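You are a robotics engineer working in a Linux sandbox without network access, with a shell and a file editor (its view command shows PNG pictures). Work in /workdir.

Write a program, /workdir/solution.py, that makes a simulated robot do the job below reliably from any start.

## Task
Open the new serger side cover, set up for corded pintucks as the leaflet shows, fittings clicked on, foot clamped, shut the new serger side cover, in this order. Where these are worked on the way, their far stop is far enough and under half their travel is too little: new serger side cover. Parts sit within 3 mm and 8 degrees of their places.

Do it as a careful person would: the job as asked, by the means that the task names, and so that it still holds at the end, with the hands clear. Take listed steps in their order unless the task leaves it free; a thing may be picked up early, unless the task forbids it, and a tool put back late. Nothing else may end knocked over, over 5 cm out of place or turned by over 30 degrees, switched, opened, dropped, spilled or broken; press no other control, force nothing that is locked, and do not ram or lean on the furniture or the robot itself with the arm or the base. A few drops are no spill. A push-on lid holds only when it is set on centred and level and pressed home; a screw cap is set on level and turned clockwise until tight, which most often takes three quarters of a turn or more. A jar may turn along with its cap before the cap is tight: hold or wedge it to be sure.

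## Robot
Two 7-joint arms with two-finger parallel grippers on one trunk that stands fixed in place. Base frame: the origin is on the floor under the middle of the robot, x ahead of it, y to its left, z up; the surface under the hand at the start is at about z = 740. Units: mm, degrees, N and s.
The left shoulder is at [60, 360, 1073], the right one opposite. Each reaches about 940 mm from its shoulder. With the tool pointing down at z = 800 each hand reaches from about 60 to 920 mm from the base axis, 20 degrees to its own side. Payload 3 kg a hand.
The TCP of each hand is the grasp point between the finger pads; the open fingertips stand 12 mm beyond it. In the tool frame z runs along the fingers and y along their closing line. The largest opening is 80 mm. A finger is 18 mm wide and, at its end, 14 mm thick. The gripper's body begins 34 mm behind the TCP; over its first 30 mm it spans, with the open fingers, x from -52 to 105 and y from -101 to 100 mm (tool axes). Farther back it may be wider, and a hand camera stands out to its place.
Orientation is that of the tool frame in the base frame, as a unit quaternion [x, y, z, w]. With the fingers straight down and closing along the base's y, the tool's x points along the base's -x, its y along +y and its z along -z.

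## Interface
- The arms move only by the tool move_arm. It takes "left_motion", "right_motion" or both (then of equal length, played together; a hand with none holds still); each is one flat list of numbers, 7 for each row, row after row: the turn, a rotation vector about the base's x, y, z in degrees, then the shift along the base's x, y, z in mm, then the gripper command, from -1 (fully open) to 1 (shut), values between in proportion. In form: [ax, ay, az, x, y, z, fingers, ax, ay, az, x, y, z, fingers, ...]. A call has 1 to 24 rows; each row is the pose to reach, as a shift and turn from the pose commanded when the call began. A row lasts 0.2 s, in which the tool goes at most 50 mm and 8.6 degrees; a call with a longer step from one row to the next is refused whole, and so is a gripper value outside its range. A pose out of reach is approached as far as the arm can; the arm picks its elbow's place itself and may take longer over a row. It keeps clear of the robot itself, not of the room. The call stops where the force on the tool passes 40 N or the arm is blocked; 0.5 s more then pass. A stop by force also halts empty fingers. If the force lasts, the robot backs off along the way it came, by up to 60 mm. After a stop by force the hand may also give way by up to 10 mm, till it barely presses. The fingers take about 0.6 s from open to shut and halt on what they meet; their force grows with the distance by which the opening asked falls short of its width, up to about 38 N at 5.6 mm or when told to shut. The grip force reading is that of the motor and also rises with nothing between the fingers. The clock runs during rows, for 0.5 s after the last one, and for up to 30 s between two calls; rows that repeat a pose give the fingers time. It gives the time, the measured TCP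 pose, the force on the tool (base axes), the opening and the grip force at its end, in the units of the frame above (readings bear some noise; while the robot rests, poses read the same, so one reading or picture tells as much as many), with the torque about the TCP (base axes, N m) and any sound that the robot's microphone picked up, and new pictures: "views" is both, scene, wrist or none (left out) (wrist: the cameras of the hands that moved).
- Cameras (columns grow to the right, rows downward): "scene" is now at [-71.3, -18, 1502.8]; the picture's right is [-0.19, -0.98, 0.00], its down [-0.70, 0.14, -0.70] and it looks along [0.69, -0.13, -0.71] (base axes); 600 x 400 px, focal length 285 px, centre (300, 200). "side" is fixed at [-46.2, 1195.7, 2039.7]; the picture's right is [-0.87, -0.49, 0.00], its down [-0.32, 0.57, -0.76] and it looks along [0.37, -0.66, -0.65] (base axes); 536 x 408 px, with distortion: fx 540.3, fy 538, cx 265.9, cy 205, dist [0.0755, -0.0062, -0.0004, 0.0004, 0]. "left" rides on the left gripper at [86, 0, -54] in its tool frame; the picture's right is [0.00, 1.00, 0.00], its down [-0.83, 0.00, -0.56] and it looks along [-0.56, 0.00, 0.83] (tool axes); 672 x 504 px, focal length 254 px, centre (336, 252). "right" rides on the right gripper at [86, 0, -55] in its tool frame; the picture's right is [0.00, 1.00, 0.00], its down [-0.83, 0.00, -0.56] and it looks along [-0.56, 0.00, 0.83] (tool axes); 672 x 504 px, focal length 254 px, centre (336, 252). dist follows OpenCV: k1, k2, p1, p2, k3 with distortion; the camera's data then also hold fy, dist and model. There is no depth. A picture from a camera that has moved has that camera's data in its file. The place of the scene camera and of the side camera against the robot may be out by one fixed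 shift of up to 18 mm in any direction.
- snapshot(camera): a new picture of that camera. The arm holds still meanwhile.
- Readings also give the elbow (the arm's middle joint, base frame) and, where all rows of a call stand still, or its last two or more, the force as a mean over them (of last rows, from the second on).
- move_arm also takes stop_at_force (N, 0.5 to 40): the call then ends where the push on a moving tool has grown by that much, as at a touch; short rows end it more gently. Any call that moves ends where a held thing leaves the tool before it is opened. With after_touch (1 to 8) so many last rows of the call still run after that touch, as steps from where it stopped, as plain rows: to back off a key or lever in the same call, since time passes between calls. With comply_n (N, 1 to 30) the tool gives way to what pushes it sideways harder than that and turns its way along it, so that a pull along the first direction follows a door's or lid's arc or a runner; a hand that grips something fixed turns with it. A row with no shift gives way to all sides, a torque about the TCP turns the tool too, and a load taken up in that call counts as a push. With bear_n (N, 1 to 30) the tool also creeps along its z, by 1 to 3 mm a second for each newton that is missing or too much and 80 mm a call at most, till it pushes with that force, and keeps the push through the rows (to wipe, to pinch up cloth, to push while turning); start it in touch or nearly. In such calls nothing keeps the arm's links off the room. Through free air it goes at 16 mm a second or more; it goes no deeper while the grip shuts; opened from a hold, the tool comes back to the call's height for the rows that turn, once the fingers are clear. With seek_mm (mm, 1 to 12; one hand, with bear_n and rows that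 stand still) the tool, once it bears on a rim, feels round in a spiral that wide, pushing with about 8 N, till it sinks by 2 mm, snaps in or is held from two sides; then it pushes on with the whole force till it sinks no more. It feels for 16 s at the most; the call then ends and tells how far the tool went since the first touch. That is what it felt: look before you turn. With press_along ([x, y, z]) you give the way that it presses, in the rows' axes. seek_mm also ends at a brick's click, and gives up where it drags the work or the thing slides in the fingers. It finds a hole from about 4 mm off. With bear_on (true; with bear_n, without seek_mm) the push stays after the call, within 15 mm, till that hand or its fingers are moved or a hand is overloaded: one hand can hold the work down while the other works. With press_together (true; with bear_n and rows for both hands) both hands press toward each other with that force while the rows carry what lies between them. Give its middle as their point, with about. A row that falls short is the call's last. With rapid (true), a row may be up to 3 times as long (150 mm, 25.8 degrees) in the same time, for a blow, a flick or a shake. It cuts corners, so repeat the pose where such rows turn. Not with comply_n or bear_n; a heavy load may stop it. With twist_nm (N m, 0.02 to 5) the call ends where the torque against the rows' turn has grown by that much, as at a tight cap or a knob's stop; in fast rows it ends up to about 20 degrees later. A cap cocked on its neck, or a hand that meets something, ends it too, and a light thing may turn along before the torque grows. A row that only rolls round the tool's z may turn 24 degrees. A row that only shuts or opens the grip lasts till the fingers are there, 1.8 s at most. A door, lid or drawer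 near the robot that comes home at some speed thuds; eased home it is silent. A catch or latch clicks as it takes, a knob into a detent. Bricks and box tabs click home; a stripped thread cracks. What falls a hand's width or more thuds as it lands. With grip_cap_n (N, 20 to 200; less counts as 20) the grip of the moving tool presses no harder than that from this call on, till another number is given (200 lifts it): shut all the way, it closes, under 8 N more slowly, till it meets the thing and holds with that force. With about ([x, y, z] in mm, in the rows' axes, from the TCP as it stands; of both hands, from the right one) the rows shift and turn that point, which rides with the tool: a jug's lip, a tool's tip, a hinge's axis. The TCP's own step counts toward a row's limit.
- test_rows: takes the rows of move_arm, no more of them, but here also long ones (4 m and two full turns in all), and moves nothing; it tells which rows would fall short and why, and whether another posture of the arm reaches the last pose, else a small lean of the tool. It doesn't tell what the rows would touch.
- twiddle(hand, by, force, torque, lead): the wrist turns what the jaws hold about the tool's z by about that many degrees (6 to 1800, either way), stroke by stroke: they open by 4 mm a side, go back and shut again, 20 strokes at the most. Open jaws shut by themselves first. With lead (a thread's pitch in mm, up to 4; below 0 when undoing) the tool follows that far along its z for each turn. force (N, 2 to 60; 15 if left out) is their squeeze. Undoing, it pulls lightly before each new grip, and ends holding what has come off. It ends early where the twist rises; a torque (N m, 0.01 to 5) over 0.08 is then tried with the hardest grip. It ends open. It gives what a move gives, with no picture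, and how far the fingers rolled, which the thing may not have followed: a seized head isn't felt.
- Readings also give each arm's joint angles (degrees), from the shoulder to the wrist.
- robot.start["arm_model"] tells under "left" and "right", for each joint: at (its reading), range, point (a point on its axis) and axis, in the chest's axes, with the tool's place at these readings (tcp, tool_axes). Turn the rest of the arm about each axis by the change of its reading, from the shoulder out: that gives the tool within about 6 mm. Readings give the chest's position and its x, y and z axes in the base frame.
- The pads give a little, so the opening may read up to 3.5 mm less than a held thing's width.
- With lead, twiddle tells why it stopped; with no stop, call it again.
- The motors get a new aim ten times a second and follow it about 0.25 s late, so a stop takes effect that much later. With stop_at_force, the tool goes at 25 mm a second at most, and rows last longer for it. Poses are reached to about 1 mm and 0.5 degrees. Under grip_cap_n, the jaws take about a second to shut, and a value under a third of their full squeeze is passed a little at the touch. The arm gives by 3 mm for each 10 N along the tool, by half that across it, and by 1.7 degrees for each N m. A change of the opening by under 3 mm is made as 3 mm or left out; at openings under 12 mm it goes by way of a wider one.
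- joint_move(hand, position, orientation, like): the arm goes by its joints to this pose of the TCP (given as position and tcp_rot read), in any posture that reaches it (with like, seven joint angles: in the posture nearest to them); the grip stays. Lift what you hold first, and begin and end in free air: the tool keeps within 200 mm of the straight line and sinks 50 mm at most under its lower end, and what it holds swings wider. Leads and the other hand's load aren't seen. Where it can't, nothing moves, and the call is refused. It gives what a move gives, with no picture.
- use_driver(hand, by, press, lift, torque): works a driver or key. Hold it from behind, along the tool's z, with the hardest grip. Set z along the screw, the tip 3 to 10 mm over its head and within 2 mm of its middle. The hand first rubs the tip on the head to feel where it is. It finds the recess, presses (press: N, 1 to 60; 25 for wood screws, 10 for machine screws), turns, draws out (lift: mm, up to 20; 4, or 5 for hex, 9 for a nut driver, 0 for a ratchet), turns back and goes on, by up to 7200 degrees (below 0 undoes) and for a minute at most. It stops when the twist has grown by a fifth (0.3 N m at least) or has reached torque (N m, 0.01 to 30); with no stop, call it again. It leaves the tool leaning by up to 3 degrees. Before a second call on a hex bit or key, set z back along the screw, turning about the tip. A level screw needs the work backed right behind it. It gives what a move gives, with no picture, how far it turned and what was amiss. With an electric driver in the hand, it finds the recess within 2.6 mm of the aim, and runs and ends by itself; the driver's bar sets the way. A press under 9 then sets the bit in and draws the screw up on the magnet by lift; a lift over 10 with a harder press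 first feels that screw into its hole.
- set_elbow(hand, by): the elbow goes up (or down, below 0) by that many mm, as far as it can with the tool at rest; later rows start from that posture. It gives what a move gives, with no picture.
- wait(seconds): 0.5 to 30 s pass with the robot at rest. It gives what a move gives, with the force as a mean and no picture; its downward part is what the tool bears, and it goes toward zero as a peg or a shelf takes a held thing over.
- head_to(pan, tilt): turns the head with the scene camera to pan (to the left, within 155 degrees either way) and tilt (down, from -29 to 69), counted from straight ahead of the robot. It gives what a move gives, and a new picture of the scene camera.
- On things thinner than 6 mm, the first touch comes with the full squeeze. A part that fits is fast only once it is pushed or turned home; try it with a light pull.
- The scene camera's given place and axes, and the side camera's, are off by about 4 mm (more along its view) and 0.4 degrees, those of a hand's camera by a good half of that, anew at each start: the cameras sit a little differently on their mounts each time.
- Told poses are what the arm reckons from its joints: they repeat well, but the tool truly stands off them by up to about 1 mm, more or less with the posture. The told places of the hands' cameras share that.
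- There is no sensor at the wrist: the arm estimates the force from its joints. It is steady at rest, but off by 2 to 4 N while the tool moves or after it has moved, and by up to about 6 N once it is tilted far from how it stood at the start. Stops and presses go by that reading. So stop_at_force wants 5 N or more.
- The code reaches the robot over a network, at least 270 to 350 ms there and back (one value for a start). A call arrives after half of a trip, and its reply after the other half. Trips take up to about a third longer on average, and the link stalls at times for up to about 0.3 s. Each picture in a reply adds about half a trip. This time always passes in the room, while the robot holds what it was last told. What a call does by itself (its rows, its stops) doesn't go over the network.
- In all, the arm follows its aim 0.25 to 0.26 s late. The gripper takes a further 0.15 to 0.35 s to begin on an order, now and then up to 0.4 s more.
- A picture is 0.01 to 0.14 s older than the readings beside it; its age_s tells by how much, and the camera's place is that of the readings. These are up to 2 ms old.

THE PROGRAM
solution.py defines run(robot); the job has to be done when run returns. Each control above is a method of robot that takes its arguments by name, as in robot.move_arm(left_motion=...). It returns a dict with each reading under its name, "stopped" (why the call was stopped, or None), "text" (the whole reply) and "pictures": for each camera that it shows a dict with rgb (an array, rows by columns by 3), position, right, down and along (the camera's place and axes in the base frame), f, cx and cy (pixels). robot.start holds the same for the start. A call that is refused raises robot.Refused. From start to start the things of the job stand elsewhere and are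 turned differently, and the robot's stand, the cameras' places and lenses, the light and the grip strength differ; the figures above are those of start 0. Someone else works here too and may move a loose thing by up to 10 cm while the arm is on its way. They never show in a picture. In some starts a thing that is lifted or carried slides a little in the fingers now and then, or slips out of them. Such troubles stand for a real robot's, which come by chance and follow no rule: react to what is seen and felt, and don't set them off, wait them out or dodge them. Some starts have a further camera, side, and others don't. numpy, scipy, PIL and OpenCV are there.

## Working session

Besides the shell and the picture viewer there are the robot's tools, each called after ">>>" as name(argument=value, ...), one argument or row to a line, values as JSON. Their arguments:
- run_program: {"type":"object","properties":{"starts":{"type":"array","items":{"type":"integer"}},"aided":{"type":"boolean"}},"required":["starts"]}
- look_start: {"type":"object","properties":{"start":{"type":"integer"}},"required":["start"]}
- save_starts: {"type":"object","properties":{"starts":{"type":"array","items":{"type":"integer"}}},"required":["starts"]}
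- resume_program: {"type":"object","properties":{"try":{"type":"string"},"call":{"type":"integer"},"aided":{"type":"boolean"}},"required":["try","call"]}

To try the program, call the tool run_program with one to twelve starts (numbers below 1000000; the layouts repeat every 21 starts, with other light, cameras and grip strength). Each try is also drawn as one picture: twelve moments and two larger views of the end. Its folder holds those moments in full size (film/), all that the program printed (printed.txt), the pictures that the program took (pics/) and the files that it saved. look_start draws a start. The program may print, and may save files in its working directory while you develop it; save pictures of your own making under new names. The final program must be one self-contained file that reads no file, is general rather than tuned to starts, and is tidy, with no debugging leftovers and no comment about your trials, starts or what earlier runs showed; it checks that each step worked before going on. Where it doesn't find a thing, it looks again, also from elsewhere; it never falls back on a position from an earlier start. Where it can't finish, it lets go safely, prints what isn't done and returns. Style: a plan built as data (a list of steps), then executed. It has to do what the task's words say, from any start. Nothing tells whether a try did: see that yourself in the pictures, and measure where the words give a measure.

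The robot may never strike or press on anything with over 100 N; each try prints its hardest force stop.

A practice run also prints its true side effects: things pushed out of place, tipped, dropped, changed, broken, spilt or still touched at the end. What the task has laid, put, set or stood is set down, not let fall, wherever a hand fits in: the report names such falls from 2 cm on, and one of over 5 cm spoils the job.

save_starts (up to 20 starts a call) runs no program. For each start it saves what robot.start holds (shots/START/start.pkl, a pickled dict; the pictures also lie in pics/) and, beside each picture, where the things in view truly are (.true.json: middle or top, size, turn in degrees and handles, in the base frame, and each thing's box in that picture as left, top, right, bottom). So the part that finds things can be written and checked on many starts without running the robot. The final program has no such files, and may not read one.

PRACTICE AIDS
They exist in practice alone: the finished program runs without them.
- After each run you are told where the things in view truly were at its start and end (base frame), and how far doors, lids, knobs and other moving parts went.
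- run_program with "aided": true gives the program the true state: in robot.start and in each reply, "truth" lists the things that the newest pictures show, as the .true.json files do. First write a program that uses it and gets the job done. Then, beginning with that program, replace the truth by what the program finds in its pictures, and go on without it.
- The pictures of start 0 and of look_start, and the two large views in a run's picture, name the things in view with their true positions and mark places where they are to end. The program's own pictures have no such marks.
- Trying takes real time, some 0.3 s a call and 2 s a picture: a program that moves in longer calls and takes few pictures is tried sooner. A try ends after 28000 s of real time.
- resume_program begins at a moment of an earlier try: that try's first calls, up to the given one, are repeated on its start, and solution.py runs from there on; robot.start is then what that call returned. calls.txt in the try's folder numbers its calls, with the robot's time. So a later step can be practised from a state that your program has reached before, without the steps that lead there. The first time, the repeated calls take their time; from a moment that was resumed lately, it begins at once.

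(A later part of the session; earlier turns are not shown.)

View /workdir/v/a.png

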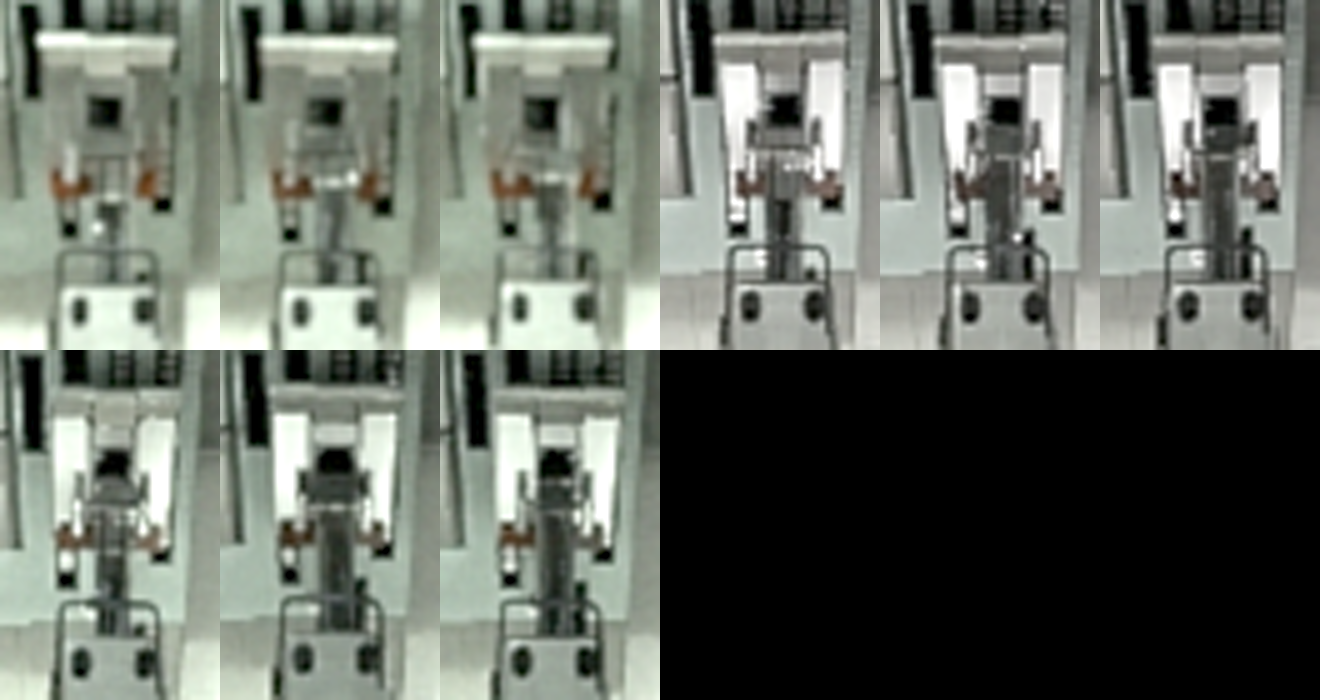

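View /workdir/runs/057_start155/film.png

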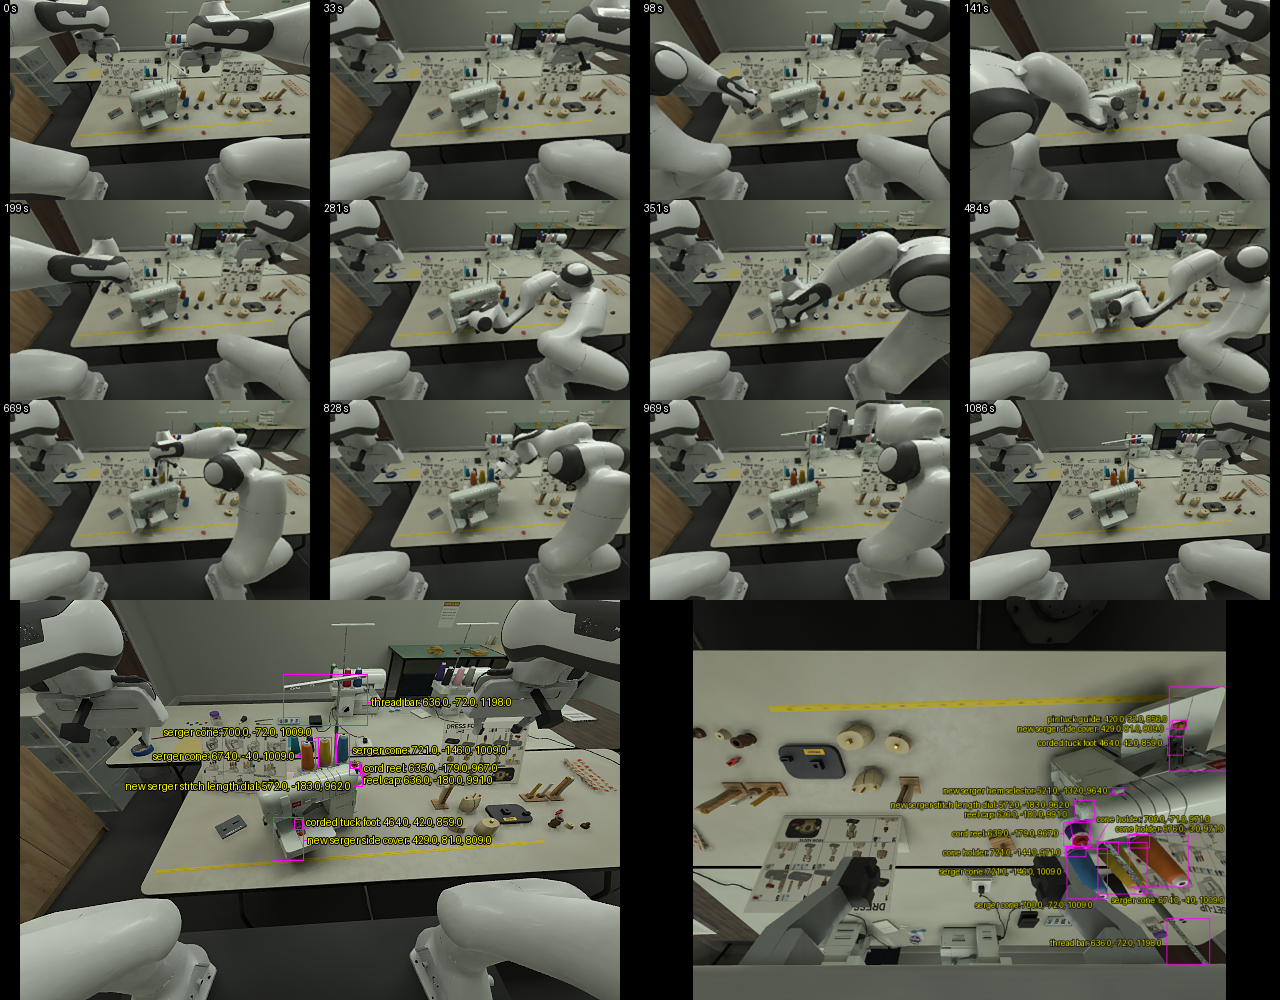

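```bash
cd /workdir && ls && wc -l src/*.py && cat mk.sh && cat lg.sh && cat rs.sh
```

```text
__pycache__
ba.py
built.py
cal0_left.npy
cal0_right.npy
dev.py
devtail.py
e1.py
e2.py
e3.py
e4.py
e_tmp.py
ed.py
exp
geo.py
lay.py
lg.sh
mk.sh
mont.py
ortho.py
pics
rs.sh
runinfo.sh
runs
shots
solution.py
src
start0
t2.py
t_bar.py
t_bed.py
t_bed2.py
t_bench.py
t_cache.py
t_cal.py
t_choose.py
t_close.py
t_col.py
t_dbg.py
t_dbg2.py
t_drop.py
t_fin.py
t_find.py
t_fit.py
t_fixed.py
t_foot.py
t_hold.py
t_ik.py
t_lay.py
t_lie.py
t_lint.py
t_low.py
t_mach.py
t_mouth.py
t_near.py
t_pl.py
t_place.py
t_plb.py
t_plc.py
t_plv.py
t_run.py
t_self.py
t_shape.py
t_sim.py
t_slips.py
t_stage.py
t_stand.py
t_state.py
t_survey.py
t_tmp.py
t_var.py
v
xlib.py
   162 src/a_math.py
   146 src/b_body.py
   103 src/c_scene.py
   321 src/d_hand.py
   105 src/e_eye.py
   209 src/f_fit.py
    62 src/f_mount.py
   208 src/g_parts.py
   312 src/h_bench.py
   194 src/i_stance.py
   354 src/j_work.py
   317 src/k_job.py
  2493 total
#!/bin/bash
cd /workdir; if [ "$1" = final ]; then cat src/*.py > solution.py; else cat src/*.py devtail.py > solution.py; fi; python -m py_compile solution.py && python -m pyflakes solution.py 2>/dev/null | head; wc -l solution.py
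#!/bin/bash
# lg.sh RUN START [from] [to] : dev log between call numbers
awk -v a=${3:-0} -v b=${4:-99999} '{n=substr($1,2)+0; if($1!~/^\[/||(n>=a&&n<=b))print}' /workdir/runs/$1_start$2/log.txt | grep -v "ROUTE\|grip (" | uniq | awk '{k=$3 $4; if($3=="plan"&&k==p){c++; if(c>1)next} else c=0; p=k; print}' | cut -c1-${W:-180} | head -${N:-70}
#!/bin/bash
# rs.sh RUN_startS N [exp.py] : solution.py that resumes the program's state at call N
cd /workdir; (cat src/*.py devtail.py; echo "_RESUME=_pickle.loads(_z.decompress(_b64.b64decode('$(cat runs/$1/state_$2.b64)')))"; [ -n "$3" ] && cat $3) > solution.py; python -m py_compile solution.py && python -m pyflakes solution.py 2>/dev/null | head -5; wc -c solution.py
```

```bash
cd /workdir && cat src/k_job.py
```

```text
# ---------------------------------------------------------------- the steps

FOOT_READY, FOOT_SEAT = level(-64, -70.4, BED, -90), level(-29.6, -70.4, BED, -90)
GUIDE_READY, GUIDE_SEAT = level(-116, -118, BED, -42), level(-74.4, -66.6, 849, -90)
TOE_GRASP = tipped(vec(0, -16, 1.3), 90, 48)
HOLDERS = ("holder 1", "holder 2", "holder 3")


def by_the_tube(guide, tilt, height):
    return guide @ tipped(vec(4, -1, height), 90, tilt)


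class Job(Worker):
    """Each step raises Trouble unless it has seen, felt or heard that it worked, and may then be begun anew."""

    def survey(self):
        self.stand_clear()
        views = self.look_round(self.whim * CHANCE.uniform((-20, -20, -10), (20, 20, 0)))
        found = calibrate((self.left, self.right), views)
        self.bench.find_all(views)
        self.bench.map_clutter(views, found)
        self.first_views, self.rig.table_edge = views, self.bench.front
        foot, guide = self.parts["foot"], self.parts["guide"]
        unseen = [part for part in self.parts.values() if part.pose is None and part.kind is not STAND]
        for part in unseen:
            part.seen = guide.located().middle() if part is foot else self.bench.serger.at((0, -200, TABLE))
            if not (part is foot and self.spot(foot, foot.seen)):
                self.seek(part, views)
        if unseen:
            self.bench.map_clutter(views, found)

    def see_at_plate(self, hand, part):
        """Measures the foot or the guide against the needle plate. Returns its pose on the serger."""
        self.open_to(hand, OPEN)
        self.travel(hand, self.bench.serger @ Pose((-115, -70, 925), pointing(0, 0)))
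        view = hand.look()
        self.bench.find_plate(view)
        u, v, z = self.bench.plate.local(part.pose.p)
        starts = [Pose(self.bench.plate.at((u + by, v, BED if z > BED - 2.5 else z)), part.pose.R)
                  for by in (0, -3, 3, -7)]
        score, pose = best_fit([view], part.kind.shape, starts, (3, 3, 0, 0, 0, 4), reaches=(6, 4, 2, 1.5))
        if score < 0.55:
            self.inspect(part)
            raise Trouble(f"the {part.name} isn't where it was put")
        turned, part.pose = wrapped(pose.yaw - part.pose.yaw), pose
        if abs(turned) > 90:
            raise Trouble(f"the {part.name} lies the wrong way round")
        return self.bench.plate.inverse() @ pose

    def lay(self, name, place):
        """Lays the foot or the guide ready on the bed, unless it lies there about as it should."""
        part, place = self.parts[name], self.bench.serger @ place
        if part.pose is None or not part.is_at(place, 40):
            self.inspect(part)
        if not part.is_at(place, 12, 15):
            self.bring([part], [Spot([place], ("bed", "cover top"), 12)])
        if not part.is_at(place, 12, 15):
            raise Trouble(f"the {name} has turned as it was laid down")

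    def cover_grasp(self, angle):
        handle = self.bench.cover_frame(angle).at((-29.5, 5.5, 83))
        return placed(pointing(self.bench.serger.yaw + 90, angle / 5 - 80), handle, (7, 0, 8))

    def swing_cover(self, angle):
        hand, start, heard = self.left, self.bench.cover, len(self.rig.sounds)
        arc = [self.cover_grasp(a) for a in np.linspace(start, angle + 3, int(abs(angle - start) / 2) + 2)]
        self.open_to(hand, 56)
        self.travel(hand, arc[0].backed(45), arc)
        with self.reaching_in(hand):
            hand.touch(arc[0], 5, 12)
            self.close_on(hand, "cover's handle", 40)
            hand.play(arc[1:] + arc[-1:])
            for beyond in range(1, -11, -2) if angle == 0 else ():
                if self.rig.heard(heard) or not hand.go(self.cover_grasp(beyond), step=1.5):
                    break
            self.bench.cover = float(min(np.arange(0, COVER_TRAVEL + 1),
                                         key=lambda a: np.linalg.norm(self.cover_grasp(a).p - hand.pose.p)))
            if hand.gap < 30 or abs(self.bench.cover - angle) > 4 or angle == 0 and not self.rig.heard(heard):
                raise Trouble("the cover hasn't come along")
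        self.bench.cover = angle

    @contextlib.contextmanager
    def by_the_toe(self, hand, pose):
        """Grips the foot's toe just over the plate, from the tool's pose for that. Gives the lift to slide it with."""
        back = self.bench.serger.R @ vec(-25, 0, 15)
        self.open_to(hand, 30)
        self.travel(hand, pose.shifted(back), [pose])
        hand.go_exactly(pose.shifted(4 * Z), step=8)
        hand.touch(pose.shifted(-4 * Z), 1)
        lift = (hand.pose.p[2] - pose.p[2] + 0.3) * Z
        with self.reaching_in(hand, back):
            hand.go_exactly(pose.shifted(lift))
            self.close_on(hand, "foot", 18)
            try:
                yield lift + 0.4 * Z
            finally:
                moved = hand.pose @ TOE_GRASP.inverse()
                self.parts["foot"].pose = level(*moved.p[:2], BED, moved.yaw)

    def slide_foot(self):
        hand, foot, serger = self.right, self.parts["foot"], self.bench.serger
        if not foot.is_at(serger @ FOOT_SEAT, 25):
            self.lay("foot", FOOT_READY)
        self.see_at_plate(hand, foot)
        pose, goal = foot.pose @ TOE_GRASP, self.bench.plate @ FOOT_SEAT @ TOE_GRASP
        for _ in range(4):
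            with self.by_the_toe(hand, pose) as lift:
                if (np.abs((goal.p - pose.p) @ serger.R[:, :2]) > (22, 3)).any():
                    hand.go_exactly(goal.shifted(lift - 20 * serger.R[:, 0]), step=2, stop_at_force=15)
                hand.go_exactly(goal.shifted(lift), step=1.5, stop_at_force=15)
            seen = self.see_at_plate(hand, foot)
            error = FOOT_SEAT.p - seen.p
            if (np.abs(error[:2]) < (0.8, 1.1)).all() and abs(seen.yaw - FOOT_SEAT.yaw) < 2.5:
                return
            pose, goal = goal, goal.shifted(serger.R @ (error * (1, 1, 0)))
        raise Trouble("the foot doesn't come to its place under the presser bar")

    def lever_push(self, angle, lift=0.0):
        u, _, z = Pose(LEVER_PIVOT, turn(Y, -angle)).at((-23, 0, 0))
        return self.bench.serger @ tipped(vec(u - 10, 37.2, z + 8 + lift), -90, -78)

    def clamp_foot(self):
        hand, aside = self.left, 35 * self.bench.serger.R[:, 1]
        self.open_to(hand, 0)
        self.travel(hand, self.lever_push(0, 12).shifted(aside), [self.lever_push(0), self.lever_push(60)])
        hand.go_exactly(self.lever_push(0, 6), step=6, stop_at_force=9)
        heard = len(self.rig.sounds)
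        with self.reaching_in(hand, self.lever_push(45, 6), self.lever_push(45, 8).shifted(aside)):
            hand.play([self.lever_push(angle) for angle in range(0, 41, 3)])
            for angle in range(45, 90, 6):
                clicked = self.rig.heard(heard)
                if not hand.go(self.lever_push(angle), step=1.3) or clicked:
                    break
        if not self.rig.heard(heard):
            raise Trouble("the lever hasn't clicked down")

    def try_foot(self):
        """Tries the foot with a light pull and push, which also draws its pin into the notch from just beside it."""
        hand, foot = self.right, self.parts["foot"]
        error = FOOT_SEAT.p[0] - self.see_at_plate(hand, foot).p[0]
        onward = math.copysign(1, error) * self.bench.serger.R[:, 0]
        with self.by_the_toe(hand, foot.pose @ TOE_GRASP):
            start, reached = hand.aim, []
            for by in (3, -2, 3):
                hand.go(start.shifted((abs(error) + by) * onward), step=1)
                reached.append(hand.pose.p @ onward)
            hand.go(start.shifted(abs(error) * onward), step=1)
        if np.ptp(reached) > 2.2 or (np.abs(self.see_at_plate(hand, foot).p - FOOT_SEAT.p)[:2] > (0.9, 1.8)).any():
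            raise Trouble("the foot isn't held")
        foot.loose = False

    def drop_in_guide(self, hand, tilt):
        """Takes the guide by its tube, the only grip that has room at the pocket, and lowers it in."""
        guide, seat = self.parts["guide"], self.bench.plate @ GUIDE_SEAT
        pose = by_the_tube(guide.pose, tilt, 6)
        self.open_to(hand, 14)
        self.travel(hand, pose.shifted(25 * Z), [pose, by_the_tube(seat, tilt, 16), by_the_tube(seat, tilt, 6)])
        hand.go_exactly(pose.shifted(12 * Z), step=8)
        hand.must_go(pose.shifted(3 * Z), step=4)
        hand.touch(pose.shifted(-4 * Z), 0.7, 5)
        height = 6.6 + hand.pose.p[2] - pose.p[2]
        with self.reaching_in(hand, pose.shifted(25 * Z)):
            if abs(height - 6.4) > 2.5:
                raise Trouble("the fingers don't come down beside the guide's tube")
            hand.go(by_the_tube(guide.pose, tilt, height))
            self.close_on(hand, "guide", 9.5)
            self.hold = Hold(hand, guide, pose)
        goal = by_the_tube(seat, tilt, height)
        hand.must_go(hand.aim.shifted(4 * Z), goal.shifted(10 * Z), step=9)
        for offset in ((0, 0), (-1.2, 0), (1.2, 0), (0, 1.2), (0, -1.2), (-2.4, 0), (2.4, 0)):
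            if self.set_down(goal.shifted(seat.R @ vec(*offset[::-1], 0)), 7) < 3.5:
                break
        self.let_go(15, hand.pose.shifted(22 * Z))

    def guide_hand(self):
        """The hand that has room to carry the guide into its pocket, and how it leans for that."""
        def room(hand, tilt):
            way = [by_the_tube(self.bench.serger @ place, tilt, 10) for place in (GUIDE_READY, GUIDE_SEAT)]
            return min(hand.arm_room(self.bench.solids(), way), GOOD)
        return max(((self.right, 40), (self.left, -53)), key=lambda pair: room(*pair))

    def seat_guide(self):
        guide, serger, (hand, tilt) = self.parts["guide"], self.bench.serger, self.guide_hand()
        if guide.loose and not guide.is_at(serger @ GUIDE_SEAT, 8, 90):
            self.lay("guide", GUIDE_READY)
        if guide.loose and np.linalg.norm((self.see_at_plate(hand, guide).p - GUIDE_SEAT.p)[:2]) > 4:
            self.drop_in_guide(hand, tilt)
        if guide.loose:
            top = tipped(guide.pose.at((4, 0, 15.3)), serger.yaw, tilt)
            hand.grip(0)
            if np.linalg.norm(hand.pose.p - top.p) > 30:
                self.travel(hand, top.shifted(20 * Z), [top])
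            if not self.press_on(hand, top):
                raise Trouble("the guide hasn't snapped in")
        guide.pose, guide.loose = self.bench.plate @ GUIDE_SEAT, False

    def mount(self, names, pin, height, snaps=False):
        """Puts one of the named parts on a pin. A holder may slide down the last bit, where no hand fits in."""
        parts, seat = [self.parts[name] for name in names if self.parts[name].loose], self.bench.seat(pin, height)
        seats = [seat] + [seat.raised(8), seat.raised(17)] * (names is HOLDERS)
        there = [part for part in parts if not snaps and part.is_at(seat.poses[0], 4)]
        if parts:
            (there[0] if there else self.bring(parts, seats, snaps)).loose = False

    def in_mast(self, angle, rise, cost):
        return Spot([self.bench.serger @ level(*MAST, MAST_TOP - BAR_DEPTH, 90 + angle)], ("mast",), rise, cost)

    def raise_bar(self):
        bar = self.parts["bar"]
        masts = [self.in_mast(angle, BAR_DEPTH + 20, 0.03 * abs(angle)) for angle in range(-180, 180, 20)]
        if bar.loose and not bar.is_at(masts[0].poses[0], 4):
            self.bring([bar], masts)

    def bar_askew(self):
        self.inspect(self.parts["bar"])
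        return wrapped(self.parts["bar"].pose.yaw - self.bench.serger.yaw - 90)

    def swing_bar(self, askew):
        """Turns the bar in the mast, as far toward its place as a hand gets. If it has snapped in, it is drawn up."""
        bar, heard = self.parts["bar"], len(self.rig.sounds)
        masts = [self.in_mast(share * askew, 0, 6 * share) for share in (0, 0.3, 0.55, 0.75)]
        _, _, take, leave = self.chooser().next_leg([bar], masts)
        hand, angle = take.hand, wrapped(leave.place.yaw - bar.pose.yaw)
        arc = [spun(take.pose, part, bar.pose.p) for part in np.linspace(0, angle, int(abs(angle) / 4) + 2)]
        while len(arc) > 3 and hand.arm_room(self.bench.solids(), arc) < 0:
            del arc[-2:]
        pose = self.approach(bar, take, arc)
        arc, lift = [pose @ take.pose.inverse() @ turned for turned in arc], 0 * Z if bar.loose else 16 * Z
        with self.reaching_in(hand, take.empty):
            hand.touch(pose, 6, 12)
            self.close_on(hand, "thread bar", take.grasp.gap)
            hand.must_go(pose.shifted(lift), step=2)
            hand.play([turned.shifted(lift) for turned in arc + arc[-1:]])
            hand.touch(hand.aim.shifted(-lift), 2)
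            bar.pose = spun(bar.pose, heading(hand.pose.R[:, 2]) - heading(pose.R[:, 2]), bar.pose.p)
            bar.loose = not self.rig.heard(heard)

    def turn_bar(self):
        self.raise_bar()
        for _ in range(6):
            askew = self.bar_askew()
            if abs(askew) < (3 if self.parts["bar"].loose else 6):
                return
            self.swing_bar(askew)
        raise Trouble("the thread bar doesn't come round")

    def click_bar(self):
        hand, bar = self.right, self.parts["bar"]
        if bar.loose:
            crown = bar.located().pose.at((0, 0, 177))
            tops = (tipped(crown, azimuth, tilt)
                    for tilt in (-50, -65, -35) for azimuth in self.bench.serger.yaw + vec(0, 20, 40, -20))
            self.open_to(hand, 0)
            top = next((top for top in tops if self.try_travel(hand, top.shifted(25 * Z), [top])), None)
            bar.loose = not (top and self.press_on(hand, top))
        self.turn_bar()
        if bar.loose:
            raise Trouble("the thread bar hasn't snapped in")

    def stand_clear(self):
        for hand in (self.left, self.right):
            self.park(hand)


# ---------------------------------------------------------------- the plan

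PLAN = [
    ("look the table over", Job.survey),
    ("lay the foot ready on the needle plate", Job.lay, "foot", FOOT_READY),
    ("lay the guide ready on the bed", Job.lay, "guide", GUIDE_READY),
    ("open the side cover", Job.swing_cover, COVER_TRAVEL),
    ("slide the foot under the presser bar", Job.slide_foot),
    ("clamp the foot with the lever", Job.clamp_foot),
    ("try the foot with a light pull", Job.try_foot),
    ("click the guide into its pocket", Job.seat_guide),
    ("put a cone holder on the middle pin", Job.mount, HOLDERS, 1, DECK),
    ("put a cone holder on the left pin", Job.mount, HOLDERS, 0, DECK),
    ("put a cone holder on the right pin", Job.mount, HOLDERS, 2, DECK),
    ("put the yellow cone on the middle pin", Job.mount, ["yellow cone"], 1, DECK + 4),
    ("put the orange cone on the left pin", Job.mount, ["orange cone"], 0, DECK + 4),
    ("put the blue cone on the right pin", Job.mount, ["blue cone"], 2, DECK + 4),
    ("put the cord reel on the front pin", Job.mount, ["reel"], 3, DECK),
    ("click the cap on over the reel", Job.mount, ["cap"], 3, DECK + 36, True),
    ("stand the thread bar in the mast", Job.raise_bar),
    ("turn the bar's long arm to the left", Job.turn_bar),
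    ("click the bar home", Job.click_bar),
    ("shut the side cover", Job.swing_cover, 0.0),
    ("take the hands clear", Job.stand_clear)]
TRIES = 12


def carry_out(job, title, action, *arguments):
    """Does one step, beginning anew after each trouble. False if it can't be done."""
    for attempt in range(TRIES):
        try:
            job.whim = min(attempt, 3.0)
            if attempt:
                job.recover()
            action(job, *arguments)
            print(f"done: {title}")
            return True
        except Exception as trouble:
            print(f"trouble: {title}: {trouble}")
    return False


def run(robot):
    job = Job(robot)
    for number, step in enumerate(PLAN):
        if not carry_out(job, *step):
            for action in (job.free_hands, job.stand_clear):
                    action()
            print("not done:", "; ".join(title for title, *_ in PLAN[number:]))
            return
```

```bash
cd /workdir && cat src/j_work.py
```

```text
# ---------------------------------------------------------------- the moves that the steps are made of

OUTLOOKS = {
    "left": [(430, 330, 1220, -10, 8), (380, 90, 1200, 15, 22), (620, 230, 1220, 20, -20), (620, 440, 1200, -60, 10),
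             (680, 300, 1200, -105, -8)],
    "right": [(430, -450, 1220, 5, 8), (380, -190, 1200, -5, 22), (660, -380, 1220, -30, -20),
              (560, -750, 1200, -20, 10), (620, -620, 1200, 60, 10), (700, -500, 1200, 105, -8)]}
AIMS = [(35, 0, 55), (35, 0, 110), (-50, 0, 140)]
NOOKS = [(-90, -250, TABLE), (-165, -100, TABLE), (0, -350, TABLE), (110, -385, TABLE), (225, -270, TABLE),
         (170, -110, TABLE), (20, -130, BED), (-70, -70, BED), (120, -230, DECK), (0, 110, TABLE)]


def way_in(stance):
    """Where a loaded hand begins to take a stance, and the poses from there on."""
    first, *rest = (stance.pose.shifted(by) for by in reversed(stance.loaded))
    return first, [*rest, stance.pose]


class Hold:
    """A part in a hand, how it lies in the tool's frame, and the stances in which it could be put back."""

    def __init__(self, hand, part, meant, *back):
        """The pads have centred the part, even if the tool is not quite where it was meant to be."""
        self.hand, self.part, self.gap, self.back, self.since = hand, part, hand.gap, back, len(hand.rig.sounds)
        self.settle((hand.pose.inverse() @ part.pose).shifted(-hand.pose.local(meant.p)[1] * Y))
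        part.unplace()

    def settle(self, pose):
        self.pose, self.hand.load = pose, carried(self.part.kind.balls, pose)

    def is_lost(self):
        return not self.hand.is_loaded() or self.hand.gap < min(self.gap / 2, 7)

    def has_snapped(self):
        return self.hand.rig.heard(self.since)

    def end(self):
        """Notes where the part is left, and whether it has been heard to snap home."""
        self.part.pose, self.part.loose, self.hand.load = self.hand.pose @ self.pose, not self.has_snapped(), NO_LOAD

    def grasp(self):
        tool = self.pose.inverse()
        return Grasp(tool.R, tool.at(PAD_MIDDLE), self.gap)

    def tool_for(self, leave):
        """The tool's pose that brings the part where a stance lets it go, as it lies in the fingers now."""
        return leave.pose @ leave.grasp.inverse() @ self.pose.inverse()

    def check(self):
        """Looks at the part in the fingers, and follows up any slide; they hide too much of the smallest parts."""
        if self.is_lost():
            raise Trouble(f"the {self.part.name} has slipped out of the fingers")
        if self.part.kind in (FOOT, GUIDE):
            return
        view, tool, shape = self.hand.look(), self.hand.pose, self.part.kind.shape
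        still, _ = best_fit([view], shape, [tool @ self.pose], (0.4, 0.4, 0.4, 0.2, 0.2, 0.2), reaches=(3, 2))
        starts = [tool @ Pose((0, 0, 0), turn(Y, lean)) @ self.pose for lean in (0, -6, 6)]
        slides = [*np.outer((0, -4, -8, -16, -30), Z), *np.outer((4, 8, 13, 19, 30), tool.R[:, 2])]
        score, pose = best_fit([view], shape, [start.shifted(by) for start in starts for by in slides],
                               (2, 0.5, 2, 0.5, 3, 0.5), axes=tool.R, reaches=(6, 4, 2, 2))
        if score > max(still + 0.2, SURE):
            self.settle(tool.inverse() @ pose)
        if self.part.kind is BAR and (tool @ self.pose).upright:
            self.sight_tip(view)

    def sight_tip(self, view):
        """The stem's sides tell in which direction its tip lies from the camera, and its blunt end how far away."""
        pose = self.hand.pose @ self.pose
        sight = unit((pose.p - view.pose.p) * (1, 1, 0))
        starts = [pose.shifted(by * np.cross(sight, Z)) for by in (0, -2, 2, -4, 4)]
        score, pose = best_fit([view], STEM, starts, (1, 1, 0, 0, 0, 0), reaches=(3, 2, 1.5))
        end = end_of_rod(view, pose.at(45 * Z), pose.p)
        if end is not None and abs(farther := (view.at_height(end, pose.p[2] + 2) - pose.p) @ sight + 3) < 15:
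            pose = pose.shifted(farther * sight)
        if score > SURE:
            self.settle(self.hand.pose.inverse() @ pose)


class Worker:
    """Both hands at the bench."""

    def __init__(self, robot):
        self.rig, self.bench, self.hold, self.first_views, self.whim = Rig(robot), Bench(), None, [], 0.0
        self.left, self.right, self.parts = self.rig.left, self.rig.right, self.bench.parts

    def other(self, hand):
        return self.right if hand is self.left else self.left

    def obstacles(self, hand, *without):
        return self.bench.solids(*without) + [self.other(hand).bulk()]

    def chooser(self):
        return Chooser(self.bench, (self.right, self.left), self.whim)

    def try_travel(self, hand, goal, then=()):
        """Parks the other hand, and goes to a pose from which those after it can be reached. False if it can't."""
        if goal is not hand.home:
            self.park(self.other(hand))
        solids = self.obstacles(hand)
        route = hand.plan(solids, goal, then)
        if route:
            hand.take_route(solids, route)
        return route is not None

    def park(self, hand):
        if np.linalg.norm(hand.pose.p - hand.home.p) > 10 and not self.try_travel(hand, hand.home):
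            raise Trouble(f"the {hand.side} hand finds no way back")

    def travel(self, hand, goal, then=()):
        if not self.try_travel(hand, goal, then):
            raise Trouble(f"the {hand.side} hand finds no way")

    def open_to(self, hand, opening):
        """Sets the opening of the empty hand; at its home, if there is no room for that where it is."""
        if opening > hand.gap and clearance(self.obstacles(hand), carried(hand_balls(opening), hand.pose)) < 3:
            self.park(hand)
        if opening != hand.opening:
            hand.grip(opening)

    def look_round(self, shift=0 * Z):
        """Views of the table from above."""
        views = []
        for hand in (self.left, self.right):
            self.open_to(hand, OPEN)
            for *place, azimuth, tilt in OUTLOOKS[hand.side]:
                if self.try_travel(hand, Pose(place, pointing(azimuth, tilt)).shifted(shift)):
                    views.append(hand.look())
        return views

    def look_at(self, point, size, count):
        """Close views of something at a point, from directions well apart."""
        views, machine = [], self.bench.named(*SERGER_BODY, *COVER_BODY)
        for hand in sorted((self.left, self.right), key=lambda hand: np.linalg.norm(hand.home.p - point)):
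            for aim, tilt, roll in itertools.product(AIMS, (0, 30, -30, -60), (-45, 0, 45, -90, 90, -135, 135)):
                pose = placed(pointing(hand.middle + roll * hand.chain.handed, tilt), point, aim + size / 2 * Z)
                eye = pose.at(HAND_CAMERA.p)
                wanted = len(views) < count and all(unit(eye - point) @ unit(view.pose.p - point) < 0.85
                                                    for view in views)
                if wanted and hand.chain.spare(pose) > 0 and unhidden(eye, point + 10 * Z, machine):
                    self.open_to(hand, OPEN)
                    if self.try_travel(hand, pose):
                        views.append(hand.look())
        return views

    def spot(self, part, point, count=2):
        """Finds a part from close by, round a point. False if it isn't there."""
        views = self.look_at(point, part.kind.size, count)
        if not (part.pose and part.pose.upright and self.bench.measure(part, views, least=0.8) or
                self.bench.find(part, views, around(point, 130, 3), True)):
            part.pose = None
        return part.pose is not None

    def inspect(self, part):
        part.seen = part.middle()
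        self.spot(part, part.seen)
        part.located()

    def follow_up(self, hand, part, pose):
        """Measures a part where it should be now: from where the hand is, or else from other sides."""
        part.pose = pose
        if not self.bench.measure(part, [hand.look()]):
            self.inspect(part)

    def review(self, view):
        moved = self.bench.review(view)
        if moved:
            raise Trouble(f"no longer in its place: {', '.join(moved)}")
        return view

    def approach(self, part, take, onward):
        """Brings the empty hand before a part, measuring it anew on the way. Returns the pose to grip it in.

        The arm takes a posture in which it can go on through the onward poses.
        """
        hand, entry, views = take.hand, take.pose.shifted(take.empty), []
        part.pose = take.place
        self.open_to(hand, take.grasp.opening)
        if any(self.try_travel(hand, entry.shifted(far), [entry, take.pose])
               for far in (take.empty + 40 * Z, 90 * Z, 1.5 * take.empty)):
            views.append(self.review(hand.look()))
        self.travel(hand, entry, [take.pose, *onward])
        views.append(self.review(hand.look()))
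        if not self.bench.measure(part, views[-1:]) or not self.bench.measure(part, views, (3, 2, 2)):
            self.inspect(part)
            raise Trouble(f"the {part.name} wasn't seen as expected")
        change = take.place.inverse() @ part.pose
        if max(np.linalg.norm(change.p), np.linalg.norm(rotation_vector(change.R))) > 6:
            raise Trouble(f"the {part.name} has moved")
        pose = part.pose @ take.grasp
        hand.go_exactly(pose.shifted(take.empty), step=10)
        return pose

    @contextlib.contextmanager
    def reaching_in(self, hand, *way_out):
        """However the work inside ends, the hand opens as before and comes out, unless it has taken a part.

        The way out is made of poses, or of shifts from where the hand then is.
        """
        opening = hand.opening
        try:
            yield
        finally:
            if self.hold is None:
                hand.grip(opening)
                hand.go(*(leg if isinstance(leg, Pose) else hand.aim.shifted(leg)
                          for leg in way_out or [hand.aim.backed(45)]), step=10)

    def close_on(self, hand, what, gap, slack=0.0):
        hand.grip(0)
        if not 0.9 * gap - 2 - slack < hand.gap < 1.1 * gap + 2:
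            raise Trouble(f"the fingers have missed the {what}")

    def let_go(self, opening, *way_out):
        hold, self.hold = self.hold, None
        hold.end()
        hold.hand.grip(opening)
        hold.hand.must_go(*way_out, step=10)

    def set_down(self, goal, height=20.0, slack=3.0):
        """Lowers the held part from over its place till it stands. Returns how high it has come to rest."""
        hand = self.hold.hand
        hand.go_exactly(goal.shifted(height * Z), step=10)
        hand.touch(goal.shifted(-slack * Z), 4 if height > 20 else 2, near=max(slack + 3, 5))
        return hand.pose.p[2] - goal.p[2]

    def feel_in(self, goal, height):
        """Feels round for the hole that the held part has missed, and lowers it to the goal."""
        hand = self.hold.hand
        hand.play([hand.aim] * 2, bear_n=10, seek_mm=5, press_along=[0, 0, -1])
        hand.aim = hand.pose
        goal = Pose((*hand.pose.p[:2], goal.p[2]), goal.R)
        if hand.pose.p[2] - goal.p[2] < height - 1.5:
            hand.touch(goal.shifted(-3 * Z))
        return hand.pose.p[2] - goal.p[2]

    def pick(self, part, take):
        hand, pose = take.hand, self.approach(part, take, [take.pose.shifted(by) for by in take.loaded])
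        with self.reaching_in(hand, hand.aim):
            if hand.touch(pose, 6, 12) > 3:
                raise Trouble(f"something is in the way to the {part.name}")
            self.close_on(hand, part.name, take.grasp.gap, take.grasp.slack)
            self.hold = Hold(hand, part, pose, take)
        hand.must_go(*[hand.aim.shifted(by) for by in take.loaded], step=12)

    def press_on(self, hand, top):
        """Presses down with the tips of the shut fingers, from just over a pose. True if something has snapped home."""
        hand.go_exactly(top.shifted(5 * Z), step=5)
        with self.reaching_in(hand, top.shifted(25 * Z)):
            hand.touch(top.shifted(-5 * Z), 1, 5)
            return hand.press()

    def onto_flat(self, leave):
        goal = self.hold.tool_for(leave)
        for by in leave.loaded[:0:-1]:
            leave.hand.must_go(goal.shifted(by), goal.shifted(leave.loaded[0]), step=12)
        self.set_down(goal, min(leave.spot.rise - 3, 15), 4)

    def onto_pin(self, leave):
        """A part that stops too high may have slid in the fingers, or else have missed the pin."""
        hand, goal, rise = leave.hand, self.hold.tool_for(leave), leave.spot.rise
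        if self.set_down(goal, min(rise - 4, hand.pose.p[2] - goal.p[2]), 3 * (leave.spot.offset is ORIGIN)) > 6:
            self.hold.check()
            goal = self.hold.tool_for(leave)
        if (height := hand.pose.p[2] - goal.p[2]) > 6 and self.feel_in(goal, height) > 6:
            hand.go(goal.shifted(rise * Z), step=10)
            raise Trouble(f"the {self.hold.part.name} doesn't go down on its pin")

    def into_mast(self, leave):
        """Aims by the mast's mouth, with the camera that has sighted the stem's tip; then tries round that spot."""
        hand, rise = leave.hand, leave.spot.rise
        hand.go_exactly(self.hold.tool_for(leave).shifted((rise - 12) * Z), step=10)
        view, mouth = hand.look(), Pose(leave.place.at(BAR_DEPTH * Z))
        starts = [mouth.shifted(by) for by in (0 * Z, *rings((2.5, 0), count=5))]
        score, seen = best_fit([view], MOUTH, starts, (2, 2, 0, 0, 0, 0), reaches=(3, 2, 1.5))
        aim = level(*(seen.p - mouth.p) * (score > SURE), heading(mouth.p - view.pose.p))
        for offset in aim.at([0 * Z, *rings((3, 0), count=6), *rings((5.5, 0), count=10)]):
            goal = self.hold.tool_for(leave).shifted(offset)
            if -4 < self.set_down(goal, rise - 12, 7) < 8:
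                return
            hand.must_go(goal.shifted(rise * Z), step=10)
            self.hold.check()
        raise Trouble("the thread bar doesn't go into the mast")

    def put(self, leave, snaps=False):
        """Brings the held part to a spot, lets it go there, and measures where it has come to rest."""
        hand, part, ground = leave.hand, self.hold.part, leave.spot.ground[0]
        self.travel(hand, *way_in(leave))
        self.hold.check()
        (self.into_mast if ground == "mast" else self.onto_pin if ground.startswith("pin") else self.onto_flat)(leave)
        if snaps and not self.hold.has_snapped():
            hand.press()
        self.let_go(leave.grasp.opening, hand.pose.shifted(leave.empty))
        self.follow_up(hand, part, leave.place)
        if snaps and part.loose:
            raise Trouble(f"the {part.name} hasn't snapped on")

    def bring(self, parts, targets, snaps=False):
        """Brings one of the parts to one of the targets, in as many carries as it takes. Returns that part."""
        for _ in range(8):
            _, part, take, leave = self.chooser().next_leg(parts, targets)
            self.pick(part, take)
            self.put(leave, snaps and leave.spot in targets)
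            if leave.spot in targets:
                if not part.is_at(leave.place, 4 if leave.spot.ground[0] != "bed" else 12):
                    raise Trouble(f"the {part.name} doesn't stand where it was put")
                return part
        raise Trouble(f"the {parts[0].name} doesn't get to its place")

    def seek(self, part, views):
        """Looks closely wherever the views suggest that a lost part is, and then where they can't see."""
        for pose in self.bench.candidates(part, views, around(part.seen, 500, 5), True)[:4]:
            self.bench.note(part, pose)
            if self.spot(part, part.middle()):
                return
        nooks = self.bench.serger.at(NOOKS)
        below = vec(*part.seen[:2], min(part.seen[2], self.bench.floor_at(part.seen) + 10))
        for point in [below, *sorted(nooks, key=lambda nook: np.linalg.norm((nook - part.seen)[:2]))]:
            if self.spot(part, point, 1) and self.spot(part, part.middle()):
                return

    def search(self):
        """Looks the table over again, for what is lost and for whatever that has hit."""
        views = self.look_round()
        for view in views:
            view.compare(min(self.first_views, key=lambda first: np.linalg.norm(first.pose.p - view.pose.p)))
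        for part in self.parts.values():
            large = part.kind not in (FOOT, GUIDE, STAND)
            if part.loose and part.pose and large and not self.bench.measure(part, views):
                part.unplace()
        for part in sorted(self.parts.values(), key=lambda part: -part.kind.size):
            if part.pose is None and part.kind is not STAND:
                self.seek(part, views)

    def free_hands(self):
        """Puts down what is held, at the first free place that there is a way to, or else where it was taken from."""
        hold = self.hold
        if hold and hold.is_lost():
            self.hold = None
            hold.end()
            hold.part.unplace()
        elif hold:
            stances = itertools.chain(self.chooser().ways_down(hold.hand, hold.part, hold.grasp()), hold.back)
            leave = next((leave for leave in stances if self.try_travel(hold.hand, *way_in(leave))), None)
            if leave is None:
                raise Trouble(f"there is no place to put the {hold.part.name} down")
            self.put(leave)

    def recover(self):
        """After a trouble: frees the hands, and finds again what has been lost sight of."""
        self.free_hands()
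        if self.first_views and any(part.pose is None for part in self.parts.values()):
            self.search()
```

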